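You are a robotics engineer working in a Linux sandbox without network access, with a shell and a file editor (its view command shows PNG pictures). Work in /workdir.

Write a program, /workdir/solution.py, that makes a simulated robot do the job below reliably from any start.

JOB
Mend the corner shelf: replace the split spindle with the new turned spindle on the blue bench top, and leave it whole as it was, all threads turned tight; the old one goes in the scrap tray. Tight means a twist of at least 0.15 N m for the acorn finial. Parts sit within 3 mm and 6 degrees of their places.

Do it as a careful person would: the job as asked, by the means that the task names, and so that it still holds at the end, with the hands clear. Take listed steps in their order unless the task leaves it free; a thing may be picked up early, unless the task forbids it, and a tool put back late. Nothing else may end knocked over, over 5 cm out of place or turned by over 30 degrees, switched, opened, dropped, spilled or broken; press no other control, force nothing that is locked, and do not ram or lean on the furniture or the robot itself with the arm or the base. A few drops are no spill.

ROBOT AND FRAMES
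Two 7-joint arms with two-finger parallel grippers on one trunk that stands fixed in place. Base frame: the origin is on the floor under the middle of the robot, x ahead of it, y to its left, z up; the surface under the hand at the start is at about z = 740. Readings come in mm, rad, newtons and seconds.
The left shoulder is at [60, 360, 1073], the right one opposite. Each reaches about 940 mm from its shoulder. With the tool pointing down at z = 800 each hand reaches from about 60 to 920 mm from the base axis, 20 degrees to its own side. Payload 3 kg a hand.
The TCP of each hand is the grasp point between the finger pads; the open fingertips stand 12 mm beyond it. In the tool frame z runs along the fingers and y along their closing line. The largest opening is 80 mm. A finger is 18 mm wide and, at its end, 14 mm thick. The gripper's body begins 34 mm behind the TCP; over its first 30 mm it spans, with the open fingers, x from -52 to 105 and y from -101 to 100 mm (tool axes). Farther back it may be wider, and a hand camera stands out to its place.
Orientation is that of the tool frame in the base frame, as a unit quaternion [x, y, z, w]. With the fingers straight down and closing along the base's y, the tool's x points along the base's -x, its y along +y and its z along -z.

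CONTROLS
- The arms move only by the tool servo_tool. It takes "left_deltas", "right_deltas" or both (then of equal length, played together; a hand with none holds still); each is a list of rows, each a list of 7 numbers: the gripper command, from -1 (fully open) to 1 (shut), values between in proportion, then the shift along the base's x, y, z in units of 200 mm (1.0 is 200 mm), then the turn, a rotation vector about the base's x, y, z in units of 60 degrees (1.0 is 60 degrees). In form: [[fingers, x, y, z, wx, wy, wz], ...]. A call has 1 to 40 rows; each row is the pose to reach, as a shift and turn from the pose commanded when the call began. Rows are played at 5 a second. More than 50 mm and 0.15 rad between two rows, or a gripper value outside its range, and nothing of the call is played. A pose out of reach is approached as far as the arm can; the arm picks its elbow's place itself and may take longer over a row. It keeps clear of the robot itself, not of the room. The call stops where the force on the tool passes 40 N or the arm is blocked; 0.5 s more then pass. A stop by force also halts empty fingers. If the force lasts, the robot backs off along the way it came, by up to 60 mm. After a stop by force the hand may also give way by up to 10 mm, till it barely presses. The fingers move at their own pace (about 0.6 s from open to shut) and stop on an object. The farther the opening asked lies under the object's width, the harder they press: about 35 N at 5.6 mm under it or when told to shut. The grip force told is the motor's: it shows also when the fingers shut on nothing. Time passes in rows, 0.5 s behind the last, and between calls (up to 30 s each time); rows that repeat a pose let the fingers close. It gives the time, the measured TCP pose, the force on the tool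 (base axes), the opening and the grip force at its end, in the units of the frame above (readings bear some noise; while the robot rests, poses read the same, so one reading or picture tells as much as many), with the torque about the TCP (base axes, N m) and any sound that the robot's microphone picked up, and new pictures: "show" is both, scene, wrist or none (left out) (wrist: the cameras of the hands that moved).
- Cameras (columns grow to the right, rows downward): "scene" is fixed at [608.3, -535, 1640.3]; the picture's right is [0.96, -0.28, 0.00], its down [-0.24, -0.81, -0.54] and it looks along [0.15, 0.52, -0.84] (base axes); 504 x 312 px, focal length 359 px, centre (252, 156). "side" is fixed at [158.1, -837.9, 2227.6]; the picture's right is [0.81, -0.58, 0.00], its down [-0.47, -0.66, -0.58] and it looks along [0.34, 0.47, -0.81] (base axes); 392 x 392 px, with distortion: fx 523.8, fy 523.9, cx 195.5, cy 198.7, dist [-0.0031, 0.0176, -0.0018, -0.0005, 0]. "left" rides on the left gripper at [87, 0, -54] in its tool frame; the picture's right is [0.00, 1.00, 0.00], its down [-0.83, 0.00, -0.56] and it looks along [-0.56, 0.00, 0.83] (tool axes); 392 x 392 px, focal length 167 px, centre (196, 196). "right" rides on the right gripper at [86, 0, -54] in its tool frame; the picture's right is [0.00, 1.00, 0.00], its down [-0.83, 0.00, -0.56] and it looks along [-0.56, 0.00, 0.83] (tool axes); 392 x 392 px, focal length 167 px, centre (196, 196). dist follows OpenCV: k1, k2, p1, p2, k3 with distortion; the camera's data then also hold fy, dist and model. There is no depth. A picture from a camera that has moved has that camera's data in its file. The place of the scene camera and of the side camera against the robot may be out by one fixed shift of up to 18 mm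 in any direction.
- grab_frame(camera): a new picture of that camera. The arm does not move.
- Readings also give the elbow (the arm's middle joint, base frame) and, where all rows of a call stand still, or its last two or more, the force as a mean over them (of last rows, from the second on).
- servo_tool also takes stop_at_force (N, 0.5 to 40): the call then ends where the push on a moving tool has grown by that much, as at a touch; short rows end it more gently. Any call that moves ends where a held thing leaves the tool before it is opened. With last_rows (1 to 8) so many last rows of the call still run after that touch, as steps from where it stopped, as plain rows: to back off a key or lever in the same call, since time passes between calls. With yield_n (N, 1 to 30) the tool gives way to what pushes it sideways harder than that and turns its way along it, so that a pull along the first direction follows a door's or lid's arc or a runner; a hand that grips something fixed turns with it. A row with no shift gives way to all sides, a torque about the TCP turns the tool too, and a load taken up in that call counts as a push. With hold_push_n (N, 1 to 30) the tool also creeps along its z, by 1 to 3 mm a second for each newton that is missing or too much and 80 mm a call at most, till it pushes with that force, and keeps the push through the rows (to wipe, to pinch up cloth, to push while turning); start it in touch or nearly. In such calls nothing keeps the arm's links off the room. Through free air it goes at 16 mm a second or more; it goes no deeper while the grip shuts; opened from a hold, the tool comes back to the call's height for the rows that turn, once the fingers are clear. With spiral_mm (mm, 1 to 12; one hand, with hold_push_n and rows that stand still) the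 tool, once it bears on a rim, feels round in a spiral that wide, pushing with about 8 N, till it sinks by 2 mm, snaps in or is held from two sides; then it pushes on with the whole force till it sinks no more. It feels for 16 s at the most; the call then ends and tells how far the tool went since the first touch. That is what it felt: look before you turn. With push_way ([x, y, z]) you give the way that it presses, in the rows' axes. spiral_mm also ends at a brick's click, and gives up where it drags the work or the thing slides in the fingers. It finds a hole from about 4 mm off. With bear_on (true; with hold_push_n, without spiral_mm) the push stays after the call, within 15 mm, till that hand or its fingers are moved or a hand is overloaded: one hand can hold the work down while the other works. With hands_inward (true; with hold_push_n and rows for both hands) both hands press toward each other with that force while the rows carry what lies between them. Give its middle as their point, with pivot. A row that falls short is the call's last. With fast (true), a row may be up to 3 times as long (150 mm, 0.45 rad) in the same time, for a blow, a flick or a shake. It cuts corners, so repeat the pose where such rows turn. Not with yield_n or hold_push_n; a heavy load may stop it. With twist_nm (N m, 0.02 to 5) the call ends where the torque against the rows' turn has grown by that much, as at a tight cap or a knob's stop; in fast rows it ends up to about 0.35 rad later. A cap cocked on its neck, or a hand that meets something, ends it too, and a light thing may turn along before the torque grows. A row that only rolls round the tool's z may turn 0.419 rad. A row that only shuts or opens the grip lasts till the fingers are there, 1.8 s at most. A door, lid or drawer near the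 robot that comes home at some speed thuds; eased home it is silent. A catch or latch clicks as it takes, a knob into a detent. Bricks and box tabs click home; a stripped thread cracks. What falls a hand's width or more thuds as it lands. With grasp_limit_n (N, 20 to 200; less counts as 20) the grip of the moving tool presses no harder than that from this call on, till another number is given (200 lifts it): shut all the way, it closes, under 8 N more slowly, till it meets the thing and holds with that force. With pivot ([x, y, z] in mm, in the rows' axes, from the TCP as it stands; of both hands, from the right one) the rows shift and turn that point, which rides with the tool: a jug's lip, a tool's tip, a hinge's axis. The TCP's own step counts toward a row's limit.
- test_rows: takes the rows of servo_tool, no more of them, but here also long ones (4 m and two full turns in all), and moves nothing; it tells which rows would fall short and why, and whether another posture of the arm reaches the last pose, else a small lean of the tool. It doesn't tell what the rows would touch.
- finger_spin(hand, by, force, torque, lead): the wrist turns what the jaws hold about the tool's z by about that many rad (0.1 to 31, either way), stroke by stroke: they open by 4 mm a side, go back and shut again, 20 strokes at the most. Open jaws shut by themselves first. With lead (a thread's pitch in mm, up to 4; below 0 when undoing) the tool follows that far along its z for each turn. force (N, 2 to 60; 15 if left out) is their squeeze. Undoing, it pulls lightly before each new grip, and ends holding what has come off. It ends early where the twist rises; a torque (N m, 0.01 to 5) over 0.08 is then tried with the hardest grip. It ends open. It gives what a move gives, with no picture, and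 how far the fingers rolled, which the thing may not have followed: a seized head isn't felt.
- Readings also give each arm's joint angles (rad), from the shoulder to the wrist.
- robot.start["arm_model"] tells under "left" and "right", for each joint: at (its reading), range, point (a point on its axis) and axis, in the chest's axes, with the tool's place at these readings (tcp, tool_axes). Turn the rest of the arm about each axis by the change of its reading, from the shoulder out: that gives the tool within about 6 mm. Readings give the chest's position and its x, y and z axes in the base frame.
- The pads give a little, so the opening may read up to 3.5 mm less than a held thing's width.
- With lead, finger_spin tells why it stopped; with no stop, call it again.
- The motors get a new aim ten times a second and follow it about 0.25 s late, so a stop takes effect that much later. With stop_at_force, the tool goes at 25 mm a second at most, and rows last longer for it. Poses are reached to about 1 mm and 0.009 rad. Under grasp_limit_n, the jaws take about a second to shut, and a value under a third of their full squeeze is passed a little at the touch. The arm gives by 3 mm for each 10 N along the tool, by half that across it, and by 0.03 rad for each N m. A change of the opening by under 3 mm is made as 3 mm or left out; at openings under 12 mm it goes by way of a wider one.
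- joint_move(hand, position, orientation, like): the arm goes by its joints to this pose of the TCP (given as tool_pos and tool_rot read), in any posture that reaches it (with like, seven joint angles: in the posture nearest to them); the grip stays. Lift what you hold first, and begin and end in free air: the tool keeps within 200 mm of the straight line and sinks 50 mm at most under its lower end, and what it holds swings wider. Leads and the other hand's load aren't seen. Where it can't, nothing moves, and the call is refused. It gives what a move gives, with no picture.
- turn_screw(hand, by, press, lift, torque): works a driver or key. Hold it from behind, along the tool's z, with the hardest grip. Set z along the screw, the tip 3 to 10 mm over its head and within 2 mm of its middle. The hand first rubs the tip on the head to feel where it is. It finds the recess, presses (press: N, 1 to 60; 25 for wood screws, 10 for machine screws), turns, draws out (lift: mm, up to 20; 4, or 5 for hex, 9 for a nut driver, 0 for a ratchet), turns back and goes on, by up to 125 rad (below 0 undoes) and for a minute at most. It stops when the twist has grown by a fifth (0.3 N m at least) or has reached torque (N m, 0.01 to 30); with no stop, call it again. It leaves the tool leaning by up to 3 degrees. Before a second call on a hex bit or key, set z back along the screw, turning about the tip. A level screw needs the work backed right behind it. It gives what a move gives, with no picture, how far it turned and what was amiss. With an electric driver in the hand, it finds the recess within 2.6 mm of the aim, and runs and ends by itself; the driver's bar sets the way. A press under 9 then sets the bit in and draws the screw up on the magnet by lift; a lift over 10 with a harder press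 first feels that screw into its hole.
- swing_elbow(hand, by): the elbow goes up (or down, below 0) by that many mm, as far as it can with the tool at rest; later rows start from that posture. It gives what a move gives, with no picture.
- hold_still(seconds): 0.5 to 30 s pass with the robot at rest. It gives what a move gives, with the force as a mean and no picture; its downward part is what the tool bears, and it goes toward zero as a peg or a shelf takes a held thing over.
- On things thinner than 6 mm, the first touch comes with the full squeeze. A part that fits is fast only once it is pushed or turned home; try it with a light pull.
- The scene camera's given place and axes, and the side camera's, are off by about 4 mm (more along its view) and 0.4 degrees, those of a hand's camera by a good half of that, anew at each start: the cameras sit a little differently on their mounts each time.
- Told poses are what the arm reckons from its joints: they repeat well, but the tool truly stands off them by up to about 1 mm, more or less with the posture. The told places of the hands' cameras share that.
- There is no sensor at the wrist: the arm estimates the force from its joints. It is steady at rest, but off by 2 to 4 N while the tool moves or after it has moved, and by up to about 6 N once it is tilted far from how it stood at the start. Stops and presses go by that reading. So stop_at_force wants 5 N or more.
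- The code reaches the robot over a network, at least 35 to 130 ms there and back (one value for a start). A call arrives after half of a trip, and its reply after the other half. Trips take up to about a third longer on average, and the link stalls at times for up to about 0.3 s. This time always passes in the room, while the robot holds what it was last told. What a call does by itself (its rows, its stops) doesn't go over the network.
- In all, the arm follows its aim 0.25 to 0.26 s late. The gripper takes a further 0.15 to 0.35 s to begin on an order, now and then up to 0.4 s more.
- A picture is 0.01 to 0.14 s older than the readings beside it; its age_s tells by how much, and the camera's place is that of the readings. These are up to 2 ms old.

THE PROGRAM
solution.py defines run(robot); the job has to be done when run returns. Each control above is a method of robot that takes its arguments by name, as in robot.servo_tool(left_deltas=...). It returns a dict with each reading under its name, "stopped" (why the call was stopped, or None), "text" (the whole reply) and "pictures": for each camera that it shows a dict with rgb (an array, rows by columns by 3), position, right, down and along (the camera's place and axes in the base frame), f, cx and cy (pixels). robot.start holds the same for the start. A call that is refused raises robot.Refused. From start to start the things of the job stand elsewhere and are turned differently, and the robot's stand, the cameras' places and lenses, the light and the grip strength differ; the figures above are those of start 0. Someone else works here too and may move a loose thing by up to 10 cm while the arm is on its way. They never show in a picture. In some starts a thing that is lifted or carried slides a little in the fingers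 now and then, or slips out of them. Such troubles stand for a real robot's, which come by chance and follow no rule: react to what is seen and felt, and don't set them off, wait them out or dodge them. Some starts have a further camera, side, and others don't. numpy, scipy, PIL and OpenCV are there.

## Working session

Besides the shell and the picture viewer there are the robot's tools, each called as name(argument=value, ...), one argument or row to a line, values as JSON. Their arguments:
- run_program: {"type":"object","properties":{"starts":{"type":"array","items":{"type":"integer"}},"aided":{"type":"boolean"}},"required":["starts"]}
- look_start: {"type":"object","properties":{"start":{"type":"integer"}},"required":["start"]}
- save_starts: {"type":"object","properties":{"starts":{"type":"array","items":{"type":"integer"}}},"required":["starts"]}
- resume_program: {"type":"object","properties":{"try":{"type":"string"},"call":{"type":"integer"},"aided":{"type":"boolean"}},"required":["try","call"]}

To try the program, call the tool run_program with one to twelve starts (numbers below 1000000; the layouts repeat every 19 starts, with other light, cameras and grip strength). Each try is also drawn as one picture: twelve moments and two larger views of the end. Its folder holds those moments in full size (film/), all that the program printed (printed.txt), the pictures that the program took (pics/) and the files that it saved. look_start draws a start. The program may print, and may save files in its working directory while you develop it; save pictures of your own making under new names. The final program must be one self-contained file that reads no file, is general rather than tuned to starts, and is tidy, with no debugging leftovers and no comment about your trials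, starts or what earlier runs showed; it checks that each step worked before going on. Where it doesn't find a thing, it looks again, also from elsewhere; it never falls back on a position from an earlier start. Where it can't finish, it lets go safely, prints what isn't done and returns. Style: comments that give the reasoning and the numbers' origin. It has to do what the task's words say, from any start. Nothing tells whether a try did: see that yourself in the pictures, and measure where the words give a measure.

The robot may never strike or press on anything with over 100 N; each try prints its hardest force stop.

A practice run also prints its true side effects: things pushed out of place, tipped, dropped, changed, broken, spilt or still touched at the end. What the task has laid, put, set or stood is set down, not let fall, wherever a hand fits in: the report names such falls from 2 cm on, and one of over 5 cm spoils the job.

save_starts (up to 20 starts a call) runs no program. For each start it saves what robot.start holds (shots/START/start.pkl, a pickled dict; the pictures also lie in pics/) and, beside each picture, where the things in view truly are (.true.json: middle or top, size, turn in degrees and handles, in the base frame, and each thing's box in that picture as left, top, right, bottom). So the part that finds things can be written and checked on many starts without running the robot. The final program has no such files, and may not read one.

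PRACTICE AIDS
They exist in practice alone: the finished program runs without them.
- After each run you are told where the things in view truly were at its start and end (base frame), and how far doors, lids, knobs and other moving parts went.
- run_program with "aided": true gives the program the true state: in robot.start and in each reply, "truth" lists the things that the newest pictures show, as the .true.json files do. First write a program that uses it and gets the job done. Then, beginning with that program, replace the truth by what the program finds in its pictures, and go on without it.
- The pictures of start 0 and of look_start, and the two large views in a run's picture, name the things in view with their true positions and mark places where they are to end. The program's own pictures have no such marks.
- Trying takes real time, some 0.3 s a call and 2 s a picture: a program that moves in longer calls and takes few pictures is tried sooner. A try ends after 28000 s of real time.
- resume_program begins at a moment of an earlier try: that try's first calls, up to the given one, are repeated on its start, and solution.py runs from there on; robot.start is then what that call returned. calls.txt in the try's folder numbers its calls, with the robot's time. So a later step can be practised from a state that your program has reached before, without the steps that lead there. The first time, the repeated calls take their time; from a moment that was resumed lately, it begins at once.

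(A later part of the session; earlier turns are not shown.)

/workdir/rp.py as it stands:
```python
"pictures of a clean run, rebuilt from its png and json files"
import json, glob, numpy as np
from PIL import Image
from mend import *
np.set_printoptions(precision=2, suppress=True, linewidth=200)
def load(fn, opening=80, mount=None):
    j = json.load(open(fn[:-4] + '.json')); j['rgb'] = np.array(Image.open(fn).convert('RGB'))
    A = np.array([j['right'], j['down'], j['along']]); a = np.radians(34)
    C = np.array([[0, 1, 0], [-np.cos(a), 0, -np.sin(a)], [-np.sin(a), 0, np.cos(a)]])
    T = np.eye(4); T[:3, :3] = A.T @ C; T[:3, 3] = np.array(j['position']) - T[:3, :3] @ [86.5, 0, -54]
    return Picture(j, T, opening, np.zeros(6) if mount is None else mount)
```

run_program(
  starts=[617,704,705,706,707,708,709,710,711,712,713,714],
)

```text
start 617: the program ran to its end; ended at 1059 s after 478 calls; force stops 0; side effects: none; picture: runs/065_start617/film.png
truly, at the start (base frame, mm): galleried corner shelf middle [564.0, -148.0, 793.0], turned 112.0 degrees; turned spindle middle [677.0, -157.0, 790.0], turned 112.0 degrees; turned spindle middle [615.0, -360.0, 789.0], turned -90.0 degrees; turned spindle middle [640.0, -66.0, 790.0], turned 112.0 degrees; turned spindle middle [651.0, -221.0, 790.0], turned 112.0 degrees; turned spindle middle [605.0, -240.0, 790.0], turned 112.0 degrees; turned spindle middle [560.0, -259.0, 790.0], turned 112.0 degrees; lower gallery rail middle [658.0, -109.0, 829.0], turned 112.0 degrees; upper gallery rail middle [603.0, -241.0, 829.0], turned -158.0 degrees; acorn finial middle [696.0, -202.0, 857.0], turned 112.0 degrees; acorn finial middle [621.0, -20.0, 857.0], turned 112.0 degrees; acorn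 finial middle [514.0, -278.0, 857.0], turned 112.0 degrees; split spindle middle [659.0, -111.0, 790.0], turned 112.0 degrees; scrap tray top [615.0, 230.0, 744.0], turned -90.0 degrees; scrap tray middle [615.0, 230.0, 757.0], turned -90.0 degrees
truly, at the end (base frame, mm): galleried corner shelf middle [562.0, -144.0, 793.0], turned 110.0 degrees; turned spindle middle [674.0, -157.0, 790.0], turned 111.0 degrees; turned spindle middle [658.0, -111.0, 790.0], turned -71.0 degrees; turned spindle middle [640.0, -65.0, 790.0], turned 110.0 degrees; turned spindle middle [645.0, -221.0, 790.0], turned 110.0 degrees; turned spindle middle [599.0, -238.0, 790.0], turned 110.0 degrees; turned spindle middle [553.0, -255.0, 790.0], turned 110.0 degrees; lower gallery rail middle [657.0, -109.0, 829.0], turned 110.0 degrees; upper gallery rail middle [597.0, -239.0, 829.0], turned -160.0 degrees; acorn finial middle [691.0, -204.0, 857.0], turned 64.0 degrees; acorn finial middle [624.0, -19.0, 857.0], turned 91.0 degrees; acorn finial middle [506.0, -272.0, 857.0], turned -164.0 degrees; split spindle middle [610.0, 234.0, 752.0], turned 80.0 degrees; scrap tray top [615.0, 231.0, 744.0], turned -90.0 degrees
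Trying to fit the lower rail: the lower rail slipped out of the fingers
The shelf is mended.

start 704: the program ran to its end; ended at 1031 s after 459 calls; force stops 0; side effects: none; picture: runs/065_start704/film.png
truly, at the start (base frame, mm): galleried corner shelf middle [561.0, -96.0, 793.0], turned 111.0 degrees; turned spindle middle [674.0, -108.0, 790.0], turned 111.0 degrees; turned spindle middle [615.0, -360.0, 789.0], turned -90.0 degrees; turned spindle middle [638.0, -16.0, 790.0], turned 111.0 degrees; turned spindle middle [646.0, -171.0, 790.0], turned 111.0 degrees; turned spindle middle [600.0, -189.0, 790.0], turned 111.0 degrees; turned spindle middle [554.0, -207.0, 790.0], turned 111.0 degrees; lower gallery rail middle [656.0, -60.0, 829.0], turned 111.0 degrees; upper gallery rail middle [598.0, -190.0, 829.0], turned -159.0 degrees; acorn finial middle [692.0, -154.0, 857.0], turned 111.0 degrees; acorn finial middle [620.0, 30.0, 857.0], turned 111.0 degrees; acorn finial middle [508.0, -225.0, 857.0], turned 111.0 degrees; split spindle middle [656.0, -62.0, 790.0], turned 111.0 degrees; scrap tray top [615.0, 230.0, 744.0], turned -90.0 degrees; scrap tray middle [615.0, 230.0, 757.0], turned -90.0 degrees
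truly, at the end (base frame, mm): galleried corner shelf middle [556.0, -97.0, 793.0], turned 110.0 degrees; turned spindle middle [669.0, -111.0, 790.0], turned 111.0 degrees; turned spindle middle [651.0, -65.0, 790.0], turned -72.0 degrees; turned spindle middle [635.0, -19.0, 790.0], turned 110.0 degrees; turned spindle middle [639.0, -174.0, 790.0], turned 109.0 degrees; turned spindle middle [593.0, -191.0, 790.0], turned 109.0 degrees; turned spindle middle [547.0, -208.0, 790.0], turned 109.0 degrees; lower gallery rail middle [651.0, -63.0, 829.0], turned 110.0 degrees; upper gallery rail middle [591.0, -192.0, 829.0], turned -160.0 degrees; acorn finial middle [685.0, -157.0, 857.0], turned 34.0 degrees; acorn finial middle [618.0, 28.0, 857.0], turned 93.0 degrees; acorn finial middle [500.0, -225.0, 857.0], turned 151.0 degrees; split spindle middle [612.0, 231.0, 752.0], turned 80.0 degrees; scrap tray top [614.0, 231.0, 744.0], turned -90.0 degrees
Trying to fit the lower rail: the lower rail slipped out of the fingers
The shelf is mended.

start 705: the program ran to its end; ended at 1036 s after 463 calls; force stops 0; side effects: none; picture: runs/065_start705/film.png
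truly, at the start (base frame, mm): galleried corner shelf middle [675.0, -81.0, 793.0], turned -176.0 degrees; turned spindle middle [720.0, 23.0, 790.0], turned -176.0 degrees; turned spindle middle [615.0, -260.0, 789.0], turned -90.0 degrees; turned spindle middle [622.0, 17.0, 790.0], turned -176.0 degrees; turned spindle middle [773.0, -22.0, 790.0], turned -176.0 degrees; turned spindle middle [776.0, -72.0, 790.0], turned -176.0 degrees; turned spindle middle [779.0, -121.0, 790.0], turned -176.0 degrees; lower gallery rail middle [669.0, 20.0, 829.0], turned -176.0 degrees; upper gallery rail middle [776.0, -74.0, 829.0], turned -86.0 degrees; acorn finial middle [769.0, 27.0, 857.0], turned -176.0 degrees; acorn finial middle [573.0, 14.0, 857.0], turned -176.0 degrees; acorn finial middle [782.0, -170.0, 857.0], turned -176.0 degrees; split spindle middle [671.0, 20.0, 790.0], turned -176.0 degrees; scrap tray top [620.0, 154.0, 744.0], turned -20.0 degrees; scrap tray middle [620.0, 154.0, 757.0], turned -20.0 degrees
truly, at the end (base frame, mm): galleried corner shelf middle [673.0, -80.0, 793.0], turned -178.0 degrees; turned spindle middle [722.0, 23.0, 790.0], turned -178.0 degrees; turned spindle middle [673.0, 21.0, 790.0], turned -72.0 degrees; turned spindle middle [623.0, 19.0, 790.0], turned -178.0 degrees; turned spindle middle [772.0, -24.0, 790.0], turned -179.0 degrees; turned spindle middle [774.0, -74.0, 790.0], turned -179.0 degrees; turned spindle middle [776.0, -123.0, 790.0], turned -179.0 degrees; lower gallery rail middle [671.0, 21.0, 829.0], turned -178.0 degrees; upper gallery rail middle [774.0, -75.0, 829.0], turned -88.0 degrees; acorn finial middle [771.0, 25.0, 857.0], turned -79.0 degrees; acorn finial middle [574.0, 17.0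, 857.0], turned 146.0 degrees; acorn finial middle [778.0, -172.0, 857.0], turned 173.0 degrees; split spindle middle [610.0, 163.0, 752.0], turned -120.0 degrees; scrap tray top [621.0, 154.0, 744.0], turned -20.0 degrees
The shelf is mended.

start 706: the program ran to its end; ended at 1024 s after 450 calls; force stops 0; side effects: none; picture: runs/065_start706/film.png
truly, at the start (base frame, mm): galleried corner shelf middle [466.0, 11.0, 793.0], turned 163.0 degrees; turned spindle middle [546.0, 92.0, 790.0], turned 163.0 degrees; turned spindle middle [615.0, -260.0, 789.0], turned -90.0 degrees; turned spindle middle [452.0, 122.0, 790.0], turned 163.0 degrees; turned spindle middle [578.0, 31.0, 790.0], turned 163.0 degrees; turned spindle middle [564.0, -16.0, 790.0], turned 163.0 degrees; turned spindle middle [549.0, -63.0, 790.0], turned 163.0 degrees; lower gallery rail middle [497.0, 108.0, 829.0], turned 163.0 degrees; upper gallery rail middle [563.0, -18.0, 829.0], turned -107.0 degrees; acorn finial middle [593.0, 78.0, 857.0], turned 163.0 degrees; acorn finial middle [405.0, 136.0, 857.0], turned 163.0 degrees; acorn finial middle [535.0, -110.0, 857.0], turned 163.0 degrees; split spindle middle [499.0, 107.0, 790.0], turned 163.0 degrees; scrap tray top [615.0, 330.0, 744.0], turned -90.0 degrees; scrap tray middle [615.0, 330.0, 757.0], turned -90.0 degrees; shelf leaflet middle [896.0, 5.0, 873.0], turned -80.0 degrees
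truly, at the end (base frame, mm): galleried corner shelf middle [466.0, 9.0, 793.0], turned 163.0 degrees; turned spindle middle [545.0, 91.0, 790.0], turned 164.0 degrees; turned spindle middle [498.0, 105.0, 790.0], turned -67.0 degrees; turned spindle middle [451.0, 120.0, 790.0], turned 165.0 degrees; turned spindle middle [578.0, 30.0, 790.0], turned 163.0 degrees; turned spindle middle [564.0, -17.0, 790.0], turned 163.0 degrees; turned spindle middle [550.0, -64.0, 790.0], turned 163.0 degrees; lower gallery rail middle [495.0, 106.0, 829.0], turned 164.0 degrees; upper gallery rail middle [563.0, -19.0, 829.0], turned -107.0 degrees; acorn finial middle [592.0, 77.0, 857.0], turned -93.0 degrees; acorn finial middle [403.0, 134.0, 857.0], turned 175.0 degrees; acorn finial middle [536.0, -112.0, 857.0], turned 132.0 degrees; split spindle middle [612.0, 316.0, 752.0], turned 160.0 degrees; scrap tray top [616.0, 330.0, 744.0], turned -90.0 degrees
The shelf is mended.

start 707: the program ran to its end; ended at 1023 s after 457 calls; force stops 0; side effects: none; picture: runs/065_start707/film.png
truly, at the start (base frame, mm): galleried corner shelf middle [654.0, -129.0, 793.0], turned 105.0 degrees; turned spindle middle [765.0, -153.0, 790.0], turned 105.0 degrees; turned spindle middle [665.0, -310.0, 789.0], turned -90.0 degrees; turned spindle middle [740.0, -58.0, 790.0], turned 105.0 degrees; turned spindle middle [731.0, -214.0, 790.0], turned 105.0 degrees; turned spindle middle [683.0, -226.0, 790.0], turned 105.0 degrees; turned spindle middle [635.0, -239.0, 790.0], turned 105.0 degrees; lower gallery rail middle [752.0, -104.0, 829.0], turned 105.0 degrees; upper gallery rail middle [681.0, -227.0, 829.0], turned -165.0 degrees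; acorn finial middle [778.0, -201.0, 857.0], turned 105.0 degrees; acorn finial middle [727.0, -11.0, 857.0], turned 105.0 degrees; acorn finial middle [588.0, -252.0, 857.0], turned 105.0 degrees; split spindle middle [753.0, -106.0, 790.0], turned 105.0 degrees; scrap tray top [665.0, 280.0, 744.0], turned -90.0 degrees; scrap tray middle [665.0, 280.0, 757.0], turned -90.0 degrees
truly, at the end (base frame, mm): galleried corner shelf middle [653.0, -130.0, 793.0], turned 105.0 degrees; turned spindle middle [764.0, -154.0, 790.0], turned 105.0 degrees; turned spindle middle [751.0, -106.0, 790.0], turned -90.0 degrees; turned spindle middle [738.0, -59.0, 790.0], turned 106.0 degrees; turned spindle middle [729.0, -215.0, 790.0], turned 105.0 degrees; turned spindle middle [681.0, -227.0, 790.0], turned 104.0 degrees; turned spindle middle [634.0, -240.0, 790.0], turned 105.0 degrees; lower gallery rail middle [750.0, -104.0, 829.0], turned 105.0 degrees; upper gallery rail middle [680.0, -228.0, 829.0], turned -165.0 degrees; acorn finial middle [777.0, -202.0, 857.0], turned -115.0 degrees; acorn finial middle [726.0, -12.0, 857.0], turned 76.0 degrees; acorn finial middle [587.0, -253.0, 857.0], turned 14.0 degrees; split spindle middle [661.0, 279.0, 752.0], turned 111.0 degrees; scrap tray top [666.0, 280.0, 744.0], turned -90.0 degrees
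The shelf is mended.

start 708: the program ran to its end; ended at 1064 s after 479 calls; force stops 0; side effects: none; picture: runs/065_start708/film.png
truly, at the start (base frame, mm): galleried corner shelf middle [618.0, -114.0, 793.0], turned 162.0 degrees; turned spindle middle [699.0, -34.0, 790.0], turned 162.0 degrees; turned spindle middle [615.0, -360.0, 789.0], turned -90.0 degrees; turned spindle middle [605.0, -4.0, 790.0], turned 162.0 degrees; turned spindle middle [731.0, -96.0, 790.0], turned 162.0 degrees; turned spindle middle [715.0, -143.0, 790.0], turned 162.0 degrees; turned spindle middle [700.0, -190.0, 790.0], turned 162.0 degrees; lower gallery rail middle [650.0, -18.0, 829.0], turned 162.0 degrees; upper gallery rail middle [715.0, -145.0, 829.0], turned -108.0 degrees; acorn finial middle [746.0, -49.0, 857.0], turned 162.0 degrees; acorn finial middle [558.0, 11.0, 857.0], turned 162.0 degrees; acorn finial middle [685.0, -237.0, 857.0], turned 162.0 degrees; split spindle middle [652.0, -19.0, 790.0], turned 162.0 degrees; scrap tray top [615.0, 230.0, 744.0], turned -90.0 degrees; scrap tray middle [615.0, 230.0, 757.0], turned -90.0 degrees; shelf leaflet middle [889.0, -193.0, 873.0], turned -89.0 degrees
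truly, at the end (base frame, mm): galleried corner shelf middle [613.0, -119.0, 793.0], turned 160.0 degrees; turned spindle middle [697.0, -42.0, 790.0], turned 160.0 degrees; turned spindle middle [650.0, -25.0, 790.0], turned -72.0 degrees; turned spindle middle [604.0, -9.0, 790.0], turned 162.0 degrees; turned spindle middle [726.0, -105.0, 790.0], turned 160.0 degrees; turned spindle middle [709.0, -151.0, 790.0], turned 159.0 degrees; turned spindle middle [693.0, -198.0, 790.0], turned 159.0 degrees; lower gallery rail middle [649.0, -24.0, 829.0], turned 160.0 degrees; upper gallery rail middle [709.0, -153.0, 829.0], turned -110.0 degrees; acorn finial middle [743.0, -59.0, 857.0], turned -90.0 degrees; acorn finial middle [558.0, 9.0, 857.0], turned -117.0 degrees; acorn finial middle [675.0, -244.0, 857.0], turned 158.0 degrees; split spindle middle [614.0, 232.0, 752.0], turned -100.0 degrees; scrap tray top [616.0, 231.0, 744.0], turned -90.0 degrees
The shelf is mended.

start 709: the program ran to its end; ended at 973 s after 432 calls; force stops 0; side effects: none; picture: runs/065_start709/film.png
truly, at the start (base frame, mm): galleried corner shelf middle [632.0, -158.0, 793.0], turned -176.0 degrees; turned spindle middle [676.0, -54.0, 790.0], turned -176.0 degrees; turned spindle middle [615.0, -310.0, 789.0], turned -90.0 degrees; turned spindle middle [578.0, -61.0, 790.0], turned -176.0 degrees; turned spindle middle [729.0, -100.0, 790.0], turned -176.0 degrees; turned spindle middle [732.0, -149.0, 790.0], turned -176.0 degrees; turned spindle middle [736.0, -198.0, 790.0], turned -176.0 degrees; lower gallery rail middle [625.0, -57.0, 829.0], turned -176.0 degrees; upper gallery rail middle [732.0, -151.0, 829.0], turned -86.0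 degrees; acorn finial middle [725.0, -50.0, 857.0], turned -176.0 degrees; acorn finial middle [529.0, -64.0, 857.0], turned -176.0 degrees; acorn finial middle [739.0, -247.0, 857.0], turned -176.0 degrees; split spindle middle [627.0, -57.0, 790.0], turned -176.0 degrees; scrap tray top [630.0, 94.0, 744.0], turned -151.0 degrees; scrap tray middle [630.0, 94.0, 757.0], turned -151.0 degrees
truly, at the end (base frame, mm): galleried corner shelf middle [625.0, -161.0, 793.0], turned -178.0 degrees; turned spindle middle [672.0, -58.0, 790.0], turned -177.0 degrees; turned spindle middle [623.0, -60.0, 790.0], turned -62.0 degrees; turned spindle middle [574.0, -62.0, 790.0], turned -177.0 degrees; turned spindle middle [724.0, -105.0, 790.0], turned 179.0 degrees; turned spindle middle [726.0, -154.0, 790.0], turned 179.0 degrees; turned spindle middle [728.0, -203.0, 790.0], turned -178.0 degrees; lower gallery rail middle [622.0, -60.0, 829.0], turned -178.0 degrees; upper gallery rail middle [726.0, -156.0, 829.0], turned -88.0 degrees; acorn finial middle [722.0, -56.0, 857.0], turned -84.0 degrees; acorn finial middle [525.0, -64.0, 857.0], turned 151.0 degrees; acorn finial middle [730.0, -253.0, 857.0], turned -150.0 degrees; split spindle middle [626.0, 101.0, 752.0], turned -139.0 degrees; scrap tray top [631.0, 95.0, 744.0], turned -151.0 degrees
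The shelf is mended.

start 710: the program ran to its end; ended at 1169 s after 474 calls; force stops 0; side effects: none; picture: runs/065_start710/film.png
truly, at the start (base frame, mm): galleried corner shelf middle [471.0, 4.0, 793.0], turned 104.0 degrees; turned spindle middle [582.0, -21.0, 790.0], turned 104.0 degrees; turned spindle middle [615.0, -260.0, 789.0], turned -90.0 degrees; turned spindle middle [558.0, 74.0, 790.0], turned 104.0 degrees; turned spindle middle [546.0, -81.0, 790.0], turned 104.0 degrees; turned spindle middle [499.0, -93.0, 790.0], turned 104.0 degrees; turned spindle middle [451.0, -106.0, 790.0], turned 104.0 degrees; lower gallery rail middle [569.0, 28.0, 829.0], turned 104.0 degrees; upper gallery rail middle [497.0, -94.0, 829.0], turned -166.0 degrees; acorn finial middle [594.0, -69.0, 857.0], turned 104.0 degrees; acorn finial middle [546.0, 122.0, 857.0], turned 104.0 degrees; acorn finial middle [403.0, -118.0, 857.0], turned 104.0 degrees; split spindle middle [570.0, 26.0, 790.0], turned 104.0 degrees; scrap tray top [761.0, 138.0, 744.0], turned -93.0 degrees
truly, at the end (base frame, mm): galleried corner shelf middle [466.0, -2.0, 793.0], turned 104.0 degrees; turned spindle middle [577.0, -29.0, 790.0], turned 104.0 degrees; turned spindle middle [565.0, 19.0, 790.0], turned -112.0 degrees; turned spindle middle [554.0, 67.0, 790.0], turned 103.0 degrees; turned spindle middle [541.0, -88.0, 790.0], turned 104.0 degrees; turned spindle middle [493.0, -100.0, 790.0], turned 103.0 degrees; turned spindle middle [445.0, -111.0, 790.0], turned 103.0 degrees; lower gallery rail middle [565.0, 21.0, 829.0], turned 104.0 degrees; upper gallery rail middle [491.0, -100.0, 829.0], turned -167.0 degrees; acorn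 finial middle [589.0, -77.0, 857.0], turned 171.0 degrees; acorn finial middle [542.0, 115.0, 857.0], turned 96.0 degrees; acorn finial middle [397.0, -123.0, 857.0], turned -174.0 degrees; split spindle middle [762.0, 131.0, 752.0], turned 111.0 degrees; scrap tray top [762.0, 140.0, 744.0], turned -93.0 degrees
Trying to take off the upper rail: the upper rail slipped out of the fingers
Trying to fit the third finial: a finial can't be turned
The shelf is mended.

start 711: the program ran to its end; ended at 706 s after 352 calls; force stops 5, the hardest at 59 N; side effects: none; picture: runs/065_start711/film.png
truly, at the start (base frame, mm): galleried corner shelf middle [499.0, -57.0, 793.0], turned 142.0 degrees; turned spindle middle [602.0, -10.0, 790.0], turned 142.0 degrees; turned spindle middle [615.0, -310.0, 789.0], turned -90.0 degrees; turned spindle middle [525.0, 51.0, 790.0], turned 142.0 degrees; turned spindle middle [610.0, -79.0, 790.0], turned 142.0 degrees; turned spindle middle [580.0, -118.0, 790.0], turned 142.0 degrees; turned spindle middle [549.0, -157.0, 790.0], turned 142.0 degrees; lower gallery rail middle [562.0, 22.0, 829.0], turned 142.0 degrees; upper gallery rail middle [579.0, -119.0, 829.0], turned -128.0 degrees; acorn finial middle [641.0, -40.0, 857.0], turned 142.0 degrees; acorn finial middle [486.0, 81.0, 857.0], turned 142.0 degrees; acorn finial middle [519.0, -195.0, 857.0], turned 142.0 degrees; split spindle middle [563.0, 21.0, 790.0], turned 142.0 degrees; scrap tray top [615.0, 280.0, 744.0], turned -90.0 degrees; scrap tray middle [615.0, 280.0, 757.0], turned -90.0 degrees
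truly, at the end (base frame, mm): galleried corner shelf middle [495.0, -58.0, 793.0], turned 143.0 degrees; turned spindle middle [597.0, -9.0, 790.0], turned 143.0 degrees; turned spindle middle [558.0, 21.0, 790.0], turned -61.0 degrees; turned spindle middle [518.0, 51.0, 790.0], turned 143.0 degrees; turned spindle middle [606.0, -78.0, 790.0], turned 142.0 degrees; turned spindle middle [577.0, -117.0, 790.0], turned 142.0 degrees; turned spindle middle [547.0, -157.0, 790.0], turned 142.0 degrees; lower gallery rail middle [556.0, 22.0, 829.0], turned 142.0 degrees; upper gallery rail middle [575.0, -521.0, 852.0], turned 100.0 degrees; acorn finial middle [350.0, 25.0, 759.0], turned 43.0 degrees; acorn finial middle [701.0, -200.0, 759.0], turned 24.0 degrees; acorn finial middle [349.0, -49.0, 759.0], turned 18.0 degrees; split spindle middle [609.0, 280.0, 752.0], turned 110.0 degrees; scrap tray top [616.0, 280.0, 744.0], turned -90.0 degrees
Trying to fit the upper rail: the upper rail slipped out of the fingers
Trying to fit the upper rail: the right hand was stopped on its way to [ 603. -528.  890.]
Trying to fit the upper rail: the right hand was stopped on its way to [ 603. -528.  890.]
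Trying to fit the upper rail: the right hand was stopped on its way to [ 603. -528.  890.]
Trying to fit the upper rail: the right hand was stopped on its way to [ 603. -528.  890.]
Trying to fit the upper rail: the right hand was stopped on its way to [ 603. -528.  890.]
Not done: fit the upper rail; fit the first finial; fit the corner finial; fit the third finial

start 712: the program ran to its end; ended at 1029 s after 462 calls; force stops 0; side effects: none; picture: runs/065_start712/film.png
truly, at the start (base frame, mm): galleried corner shelf middle [564.0, -148.0, 793.0], turned 112.0 degrees; turned spindle middle [677.0, -157.0, 790.0], turned 112.0 degrees; turned spindle middle [615.0, -360.0, 789.0], turned -90.0 degrees; turned spindle middle [640.0, -66.0, 790.0], turned 112.0 degrees; turned spindle middle [651.0, -221.0, 790.0], turned 112.0 degrees; turned spindle middle [605.0, -240.0, 790.0], turned 112.0 degrees; turned spindle middle [560.0, -259.0, 790.0], turned 112.0 degrees; lower gallery rail middle [658.0, -109.0, 829.0], turned 112.0 degrees; upper gallery rail middle [603.0, -241.0, 829.0], turned -158.0 degrees; acorn finial middle [696.0, -202.0, 857.0], turned 112.0 degrees; acorn finial middle [621.0, -20.0, 857.0], turned 112.0 degrees; acorn finial middle [514.0, -278.0, 857.0], turned 112.0 degrees; split spindle middle [659.0, -111.0, 790.0], turned 112.0 degrees; scrap tray top [615.0, 230.0, 744.0], turned -90.0 degrees; scrap tray middle [615.0, 230.0, 757.0], turned -90.0 degrees
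truly, at the end (base frame, mm): galleried corner shelf middle [564.0, -150.0, 793.0], turned 110.0 degrees; turned spindle middle [677.0, -164.0, 790.0], turned 110.0 degrees; turned spindle middle [660.0, -118.0, 790.0], turned -72.0 degrees; turned spindle middle [643.0, -71.0, 790.0], turned 110.0 degrees; turned spindle middle [647.0, -227.0, 790.0], turned 110.0 degrees; turned spindle middle [601.0, -244.0, 790.0], turned 110.0 degrees; turned spindle middle [555.0, -261.0, 790.0], turned 110.0 degrees; lower gallery rail middle [659.0, -115.0, 829.0], turned 110.0 degrees; upper gallery rail middle [599.0, -245.0, 829.0], turned -160.0 degrees; acorn finial middle [694.0, -210.0, 857.0], turned -146.0 degrees; acorn finial middle [626.0, -25.0, 857.0], turned 100.0 degrees; acorn finial middle [509.0, -278.0, 857.0], turned 57.0 degrees; split spindle middle [612.0, 233.0, 752.0], turned 80.0 degrees; scrap tray top [615.0, 231.0, 744.0], turned -90.0 degrees
The shelf is mended.

start 713: the program ran to its end; ended at 1161 s after 533 calls; force stops 1, the hardest at 40 N; side effects: none; picture: runs/065_start713/film.png
truly, at the start (base frame, mm): galleried corner shelf middle [506.0, -24.0, 793.0], turned -147.0 degrees; turned spindle middle [494.0, 89.0, 790.0], turned -147.0 degrees; turned spindle middle [665.0, -310.0, 789.0], turned -90.0 degrees; turned spindle middle [412.0, 35.0, 790.0], turned -147.0 degrees; turned spindle middle [563.0, 74.0, 790.0], turned -147.0 degrees; turned spindle middle [590.0, 33.0, 790.0], turned -147.0 degrees; turned spindle middle [617.0, -8.0, 790.0], turned -147.0 degrees; lower gallery rail middle [451.0, 61.0, 829.0], turned -147.0 degrees; upper gallery rail middle [591.0, 31.0, 829.0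], turned -57.0 degrees; acorn finial middle [536.0, 116.0, 857.0], turned -147.0 degrees; acorn finial middle [371.0, 8.0, 857.0], turned -147.0 degrees; acorn finial middle [643.0, -49.0, 857.0], turned -147.0 degrees; split spindle middle [453.0, 62.0, 790.0], turned -147.0 degrees; scrap tray top [809.0, 50.0, 744.0], turned 36.0 degrees; scrap tray middle [809.0, 50.0, 757.0], turned 36.0 degrees
truly, at the end (base frame, mm): galleried corner shelf middle [493.0, -31.0, 793.0], turned -146.0 degrees; turned spindle middle [480.0, 82.0, 790.0], turned -146.0 degrees; turned spindle middle [439.0, 54.0, 790.0], turned -51.0 degrees; turned spindle middle [398.0, 27.0, 790.0], turned -145.0 degrees; turned spindle middle [548.0, 68.0, 790.0], turned -148.0 degrees; turned spindle middle [576.0, 27.0, 790.0], turned -147.0 degrees; turned spindle middle [603.0, -13.0, 790.0], turned -147.0 degrees; lower gallery rail middle [438.0, 53.0, 829.0], turned -146.0 degrees; upper gallery rail middle [577.0, 26.0, 829.0], turned -56.0 degrees; acorn finial middle [521.0, 109.0, 857.0], turned -25.0 degrees; acorn finial middle [358.0, 0.0, 857.0], turned -32.0 degrees; acorn finial middle [631.0, -54.0, 857.0], turned -149.0 degrees; split spindle middle [798.0, 43.0, 752.0], turned 120.0 degrees; scrap tray top [808.0, 50.0, 744.0], turned 36.0 degrees
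Trying to take off the third finial: a finial can't be turned
Trying to take off the third finial: the third finial slipped out of the fingers
The shelf is mended.

start 714: the program ran to its end; ended at 992 s after 452 calls; force stops 0; side effects: none; picture: runs/065_start714/film.png
truly, at the start (base frame, mm): galleried corner shelf middle [571.0, -192.0, 793.0], turned 125.0 degrees; turned spindle middle [683.0, -177.0, 790.0], turned 125.0 degrees; turned spindle middle [615.0, -410.0, 789.0], turned -90.0 degrees; turned spindle middle [627.0, -96.0, 790.0], turned 125.0 degrees; turned spindle middle [671.0, -245.0, 790.0], turned 125.0 degrees; turned spindle middle [631.0, -274.0, 790.0], turned 125.0 degrees; turned spindle middle [591.0, -302.0, 790.0], turned 125.0 degrees; lower gallery rail middle [654.0, -135.0, 829.0], turned 125.0 degrees; upper gallery rail middle [629.0, -275.0, 829.0], turned -145.0 degrees; acorn finial middle [712.0, -217.0, 857.0], turned 125.0 degrees; acorn finial middle [599.0, -56.0, 857.0], turned 125.0 degrees; acorn finial middle [550.0, -330.0, 857.0], turned 125.0 degrees; split spindle middle [655.0, -136.0, 790.0], turned 125.0 degrees; scrap tray top [615.0, 180.0, 744.0], turned -90.0 degrees; scrap tray middle [615.0, 180.0, 757.0], turned -90.0 degrees; shelf leaflet middle [870.0, -76.0, 873.0], turned -88.0 degrees
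truly, at the end (base frame, mm): galleried corner shelf middle [566.0, -193.0, 793.0], turned 123.0 degrees; turned spindle middle [679.0, -181.0, 790.0], turned 123.0 degrees; turned spindle middle [653.0, -140.0, 790.0], turned -61.0 degrees; turned spindle middle [626.0, -99.0, 790.0], turned 123.0 degrees; turned spindle middle [665.0, -250.0, 790.0], turned 122.0 degrees; turned spindle middle [623.0, -277.0, 790.0], turned 122.0 degrees; turned spindle middle [582.0, -303.0, 790.0], turned 122.0 degrees; lower gallery rail middle [652.0, -138.0, 829.0], turned 123.0 degrees; upper gallery rail middle [621.0, -277.0, 829.0], turned -147.0 degrees; acorn finial middle [706.0, -223.0, 857.0], turned 97.0 degrees; acorn finial middle [599.0, -57.0, 857.0], turned 102.0 degrees; acorn finial middle [540.0, -330.0, 857.0], turned 153.0 degrees; split spindle middle [611.0, 184.0, 752.0], turned 70.0 degrees; scrap tray top [615.0, 180.0, 744.0], turned -90.0 degrees
The shelf is mended.
```

```bash
cd /workdir && ls runs/065_start711 && tail -n 75 runs/065_start711/calls.txt | cut -c1-260
```

```text
calls.txt
film
film.png
pics
printed.txt
solution.py
278 578.9 s servo_tool
279 579.0 s grab_frame
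280 592.0 s servo_tool
281 592.1 s grab_frame
282 595.0 s servo_tool
283 595.0 s grab_frame
284 597.0 s servo_tool
285 599.6 s servo_tool
286 600.6 s servo_tool
287 601.5 s servo_tool
288 602.5 s servo_tool
289 604.2 s servo_tool
290 605.6 s servo_tool
291 605.7 s grab_frame
292 608.4 s servo_tool
293 610.1 s servo_tool
294 613.1 s servo_tool
295 616.7 s servo_tool
296 621.7 s servo_tool
297 623.7 s servo_tool
298 623.8 s grab_frame
299 629.1 s servo_tool
300 632.2 s servo_tool
301 633.4 s servo_tool
302 635.2 s servo_tool
303 640.2 s servo_tool
304 642.5 s servo_tool
305 642.6 s grab_frame
306 644.0 s servo_tool
307 644.1 s grab_frame
308 645.4 s servo_tool
309 648.0 s servo_tool
310 648.9 s servo_tool
311 649.9 s servo_tool
312 650.9 s servo_tool
313 652.8 s servo_tool
314 654.2 s servo_tool
315 654.3 s grab_frame
316 655.7 s servo_tool
317 657.4 s servo_tool
318 659.2 s servo_tool
319 664.2 s servo_tool
320 665.4 s servo_tool
321 665.5 s grab_frame
322 670.7 s servo_tool
323 673.9 s servo_tool
324 675.1 s servo_tool
325 676.7 s servo_tool
326 679.9 s servo_tool
327 680.0 s grab_frame
328 681.2 s servo_tool
329 681.3 s grab_frame
330 682.4 s servo_tool
331 682.4 s grab_frame
332 683.7 s servo_tool
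333 683.8 s grab_frame
334 684.8 s servo_tool
335 684.9 s grab_frame
336 685.9 s servo_tool
337 686.0 s grab_frame
338 687.1 s servo_tool
339 687.2 s grab_frame
340 688.6 s servo_tool
341 691.3 s servo_tool
342 692.1 s servo_tool
343 693.1 s servo_tool
344 693.9 s servo_tool
345 694.8 s servo_tool
346 695.6 s servo_tool
347 696.6 s servo_tool
348 697.4 s servo_tool
349 698.3 s servo_tool
350 703.3 s servo_tool
351 704.7 s joint_move
352 706.3 s joint_move
```

View /workdir/runs/065_start711/film.png

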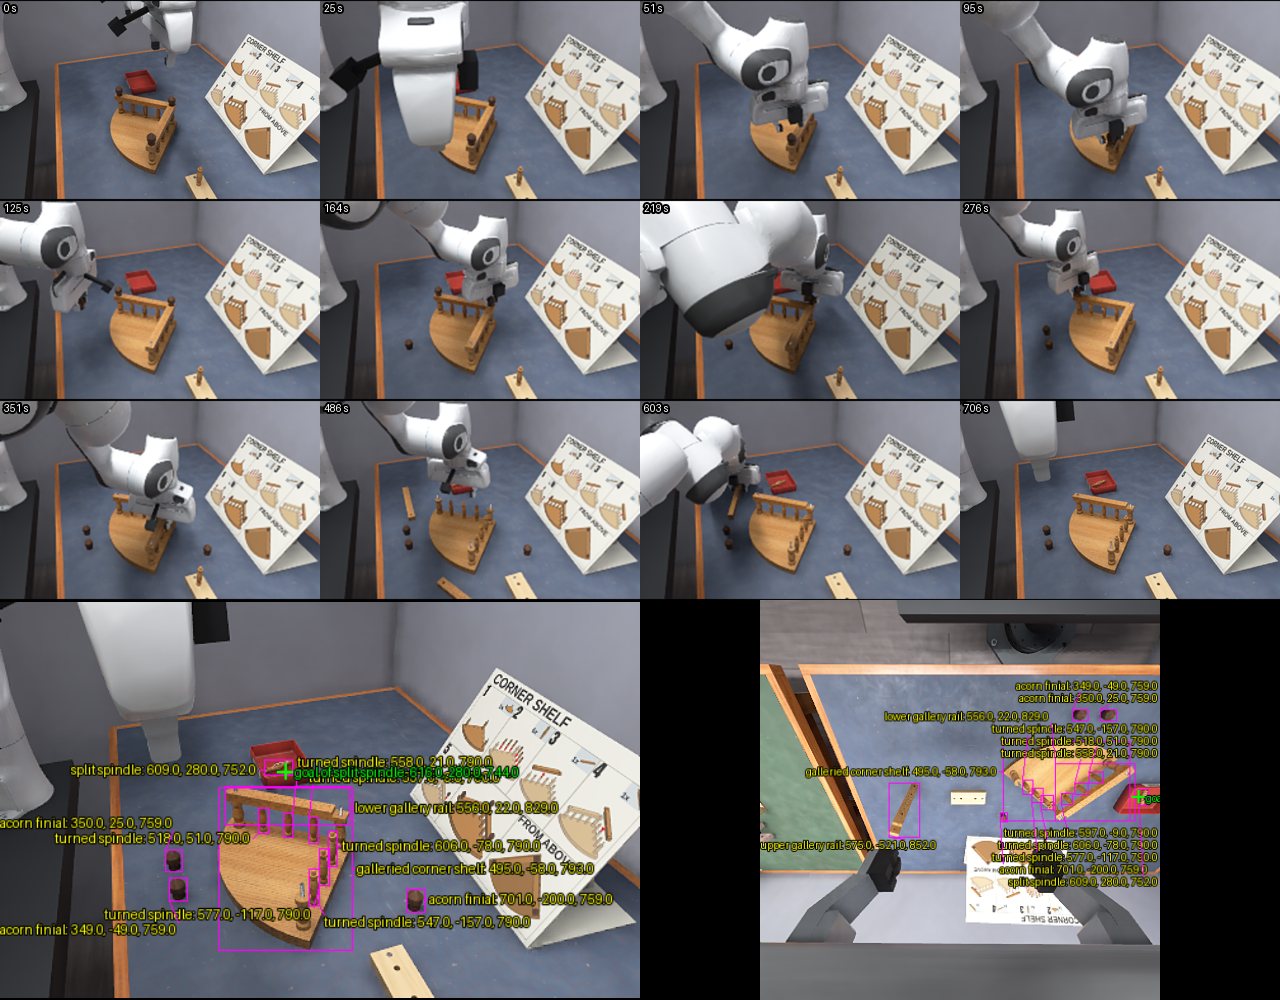

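```bash
cd /workdir && ls runs/065_start711/pics | tail -n 44 | tr '\n' ' '; cat mkdev.sh; cat dev.py | head -80; cat insp.py | head -60
```

```text
299_right.json 299_right.png 301_right.json 301_right.png 309_right.json 309_right.png 315_right.json 315_right.png 318_right.json 318_right.png 320_right.json 320_right.png 322_right.json 322_right.png 324_right.json 324_right.png 326_right.json 326_right.png 335_right.json 335_right.png 342_right.json 342_right.png 350_right.json 350_right.png 352_right.json 352_right.png 360_right.json 360_right.png 366_right.json 366_right.png 373_right.json 373_right.png 375_right.json 375_right.png 377_right.json 377_right.png 379_right.json 379_right.png 381_right.json 381_right.png 383_right.json 383_right.png 385_right.json 385_right.png #!/bin/bash
# usage: [EXTRA=file] mkdev.sh STOP [run step]   -> development solution.py
cd /workdir && ./build.sh
R=None
if [ -n "$2" ]; then C=$(grep "^STEP $3 " runs/$2/out.txt | awk '{print $4}'); R="('$2',$3,$C)"; echo "resume call $C"; fi
(cat mend.py tail.py $EXTRA; echo "STOP=${1:-0}; RESUME=$R") > solution.py
python -c "import solution"
import numpy as np, os, pickle, time
from scipy.spatial.transform import Rotation as Rot
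np.set_printoptions(precision=2,suppress=True,linewidth=200)
DOWN=Rot.from_quat([0,1,0,0])
def rz(a): return Rot.from_euler('z',a)
def down(a): return rz(a)*DOWN
STD=('clock','left_','right_','chest','right joints','left joints')
def extra(r): return ' | '.join(l for l in r['text'].split('\n') if not l.startswith(STD))
class H:
    def __init__(s,robot,side):
        s.r=robot;s.side=side;s.last=robot.start
        if side+'_tool_pos' not in s.last: s.last=robot.hold_still(seconds=0.5)
        s.g=1 if s.last[side+'_gripper_force']>3 else max(-1,1-s.w/40)
        s.sync()
    def sync(s): s.cp=s.p; s.cR=s.R
    @property
    def p(s): return np.array(s.last[s.side+'_tool_pos'])
    @property
    def w(s): return s.last[s.side+'_grip_width']
    @property
    def R(s): return Rot.from_quat(s.last[s.side+'_tool_rot'])
    @property
    def yaw(s): return (s.R*DOWN.inv()).as_euler('zyx')[0]
    def rep(s,tag):
        L=s.last
        print(f"{L['clock']:.1f} {tag} p",s.p,'e',s.p-s.cp,1000*(s.R*s.cR.inv()).as_rotvec().round(4),'yaw %.1f'%np.degrees(s.yaw),'F',L[s.side+'_ft_force'],'T',L[s.side+'_wrist_torque'],'w',s.w,L[s.side+'_gripper_force'],L['stopped'] or '',extra(L))
    def move(s,p=None,R=None,step=40,hold=0,w=None,rstep=0.14,tag='move',**kw):
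        R=s.cR if R is None else R
        p=s.cp if p is None else np.array(p,float)
        if w is not None: s.g=float(np.clip(1-w/40,-1,1))
        d=p-s.cp; w=(R*s.cR.inv()).as_rotvec()
        n=int(max(1,np.ceil(np.linalg.norm(d)/step),np.ceil(np.linalg.norm(w)/rstep)))
        rows=[[s.g,*(d*(i+1)/n/200),*(w*(i+1)/n/np.radians(60))] for i in range(n)]
        rows=[[float(x) for x in r] for r in rows]; rows+=[rows[-1]]*hold
        s.last=s.r.servo_tool(**{s.side+'_deltas':rows},**kw)
        s.cp=p;s.cR=R
        s.rep(tag)
        if s.last['stopped'] or 'hold_push_n' in kw or 'yield_n' in kw: s.sync()
        return s.last
    def by(s,d,**k): return s.move(s.cp+np.array(d),**k)
    def call(s,name,**kw):
        s.last=getattr(s.r,name)(**kw); s.rep(name)
        if name!='hold_still': s.sync()
        return s.last
    def shot(s,cam=None):
        r=s.r.grab_frame(camera=cam or s.side); return r
def things(r,name): return [t for t in r['truth'] if t['name'].startswith(name)]
def show(r,*names):
    for n in names:
        for t in things(r,n): print('      ',t['name'],t.get('centre'),t['yaw'],t.get('tilt'),t.get('foot_top_z'),{k:v for k,v in t.items() if k not in('name','centre','yaw','tilt','foot_top_z','size','box')} or '')
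class Rec:
    "robot wrapper that logs every reply"
    def __init__(s,r):
        s._r=r; s.start=r.start; s.Refused=r.Refused; s._f=open('log.pkl','wb'); s._put('start',{},r.start)
    def _put(s,n,k,v):
        import cv2
        v=dict(v)
        if v.get('pictures'):
            v['pictures']={c:{**p,'rgb':cv2.imencode('.png',p['rgb'])[1]} for c,p in v['pictures'].items()}
        pickle.dump((n,k,v),s._f); s._f.flush()
    def __getattr__(s,n):
        def f(**k):
            v=getattr(s._r,n)(**k); s._put(n,k,v); return v
        return f
def readlog(d):
    import cv2
    out=[]
    with open(d+'/log.pkl','rb') as f:
        while True:
            try: n,k,v=pickle.load(f)
            except Exception: break
            for p in (v.get('pictures') or {}).values(): p['rgb']=cv2.imdecode(p['rgb'],1)
            out.append((n,k,v))
    return out
def quiet():
    import sys
    sys.stdout=open('out.txt','w',buffering=1)
def near(r,p,name='acorn'):
    t=min(things(r,name),key=lambda t:np.linalg.norm(np.array(t['centre'])-p)); g=(things(r,'gall') or [{}])[0]
    print('     ',name,t['centre'],t['yaw'],t['tilt'],t['foot_top_z'],g.get('centre'),g.get('yaw'),g.get('tilt'))
"collect the four-view inspections of clean runs"
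import sys, pickle, os
from rp import *
from multiprocessing import Pool
class R: start={}
VIEWS=[((SPAN / 2, 30, 152), -np.pi / 2), ((30, SPAN / 2, 152), np.pi),((SPAN / 2, 10, 170), np.pi / 2), ((10, SPAN / 2, 170), 0)]
def tool(fn):
    j = json.load(open(fn[:-4] + '.json'))
    A = np.array([j['right'], j['down'], j['along']]); a = np.radians(34)
    C = np.array([[0, 1, 0], [-np.cos(a), 0, -np.sin(a)], [-np.sin(a), 0, np.cos(a)]])
    T = np.eye(4); T[:3, :3] = A.T @ C; T[:3, 3] = np.array(j['position']) - T[:3, :3] @ [86.5, 0, -54]; return T
def job_for(n):
    job=Job(R); job.things=[job.shelf]+job.spindles+(job.rails+job.finials)[:n]; return job
def one(run):
    fs=sorted(glob.glob(run+'/pics/*_right.png'),key=lambda f:int(os.path.basename(f).split('_')[0])); Ts=[tool(f) for f in fs]
    out=[]; mount=np.zeros(6); k=0
    while k<len(fs)-3:
        z=sorted(T[2,3] for T in Ts[k:k+4])
        if (np.abs(np.array(z)-[896,896,910,910])<[7,7,3,3]).all():
            pics=[load(f,80,mount) for f in fs[k:k+4]]
            cands=[T@inv(tool_pose(*v)) for T in Ts[k:k+4] for v in VIEWS if (T[2,3]>905)==(v[0][2]>160)]
            S=max(cands,key=lambda c:sum(np.exp(-gap(c,d)/20) for d in cands)); S=pose(*S[:2,3],740,yaw_of(S))
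            best=None
            for n in ((5,) if not out else (0,1,2,5)):
                job=job_for(n); job.shelf.place=S
                W,m=fit(job.scene(job.shelf)[0],S,pics,calibrate=not out)
                if best is None or m>best[0]: best=(m,n,W)
            out.append((fs[k:k+4],mount.copy(),*best)); k+=4
        else: k+=1
    return run,out
if __name__=='__main__':
    runs=[r for p in sys.argv[1:] for r in sorted(glob.glob(f'runs/{p}_*'))]
    with Pool(os.cpu_count()) as p: res=dict(p.map(one,runs))
    pickle.dump(res,open('/tmp/insp.pkl','wb'))
    for r,o in res.items(): print(r,[(round(x[2],2),x[3]) for x in o])
```

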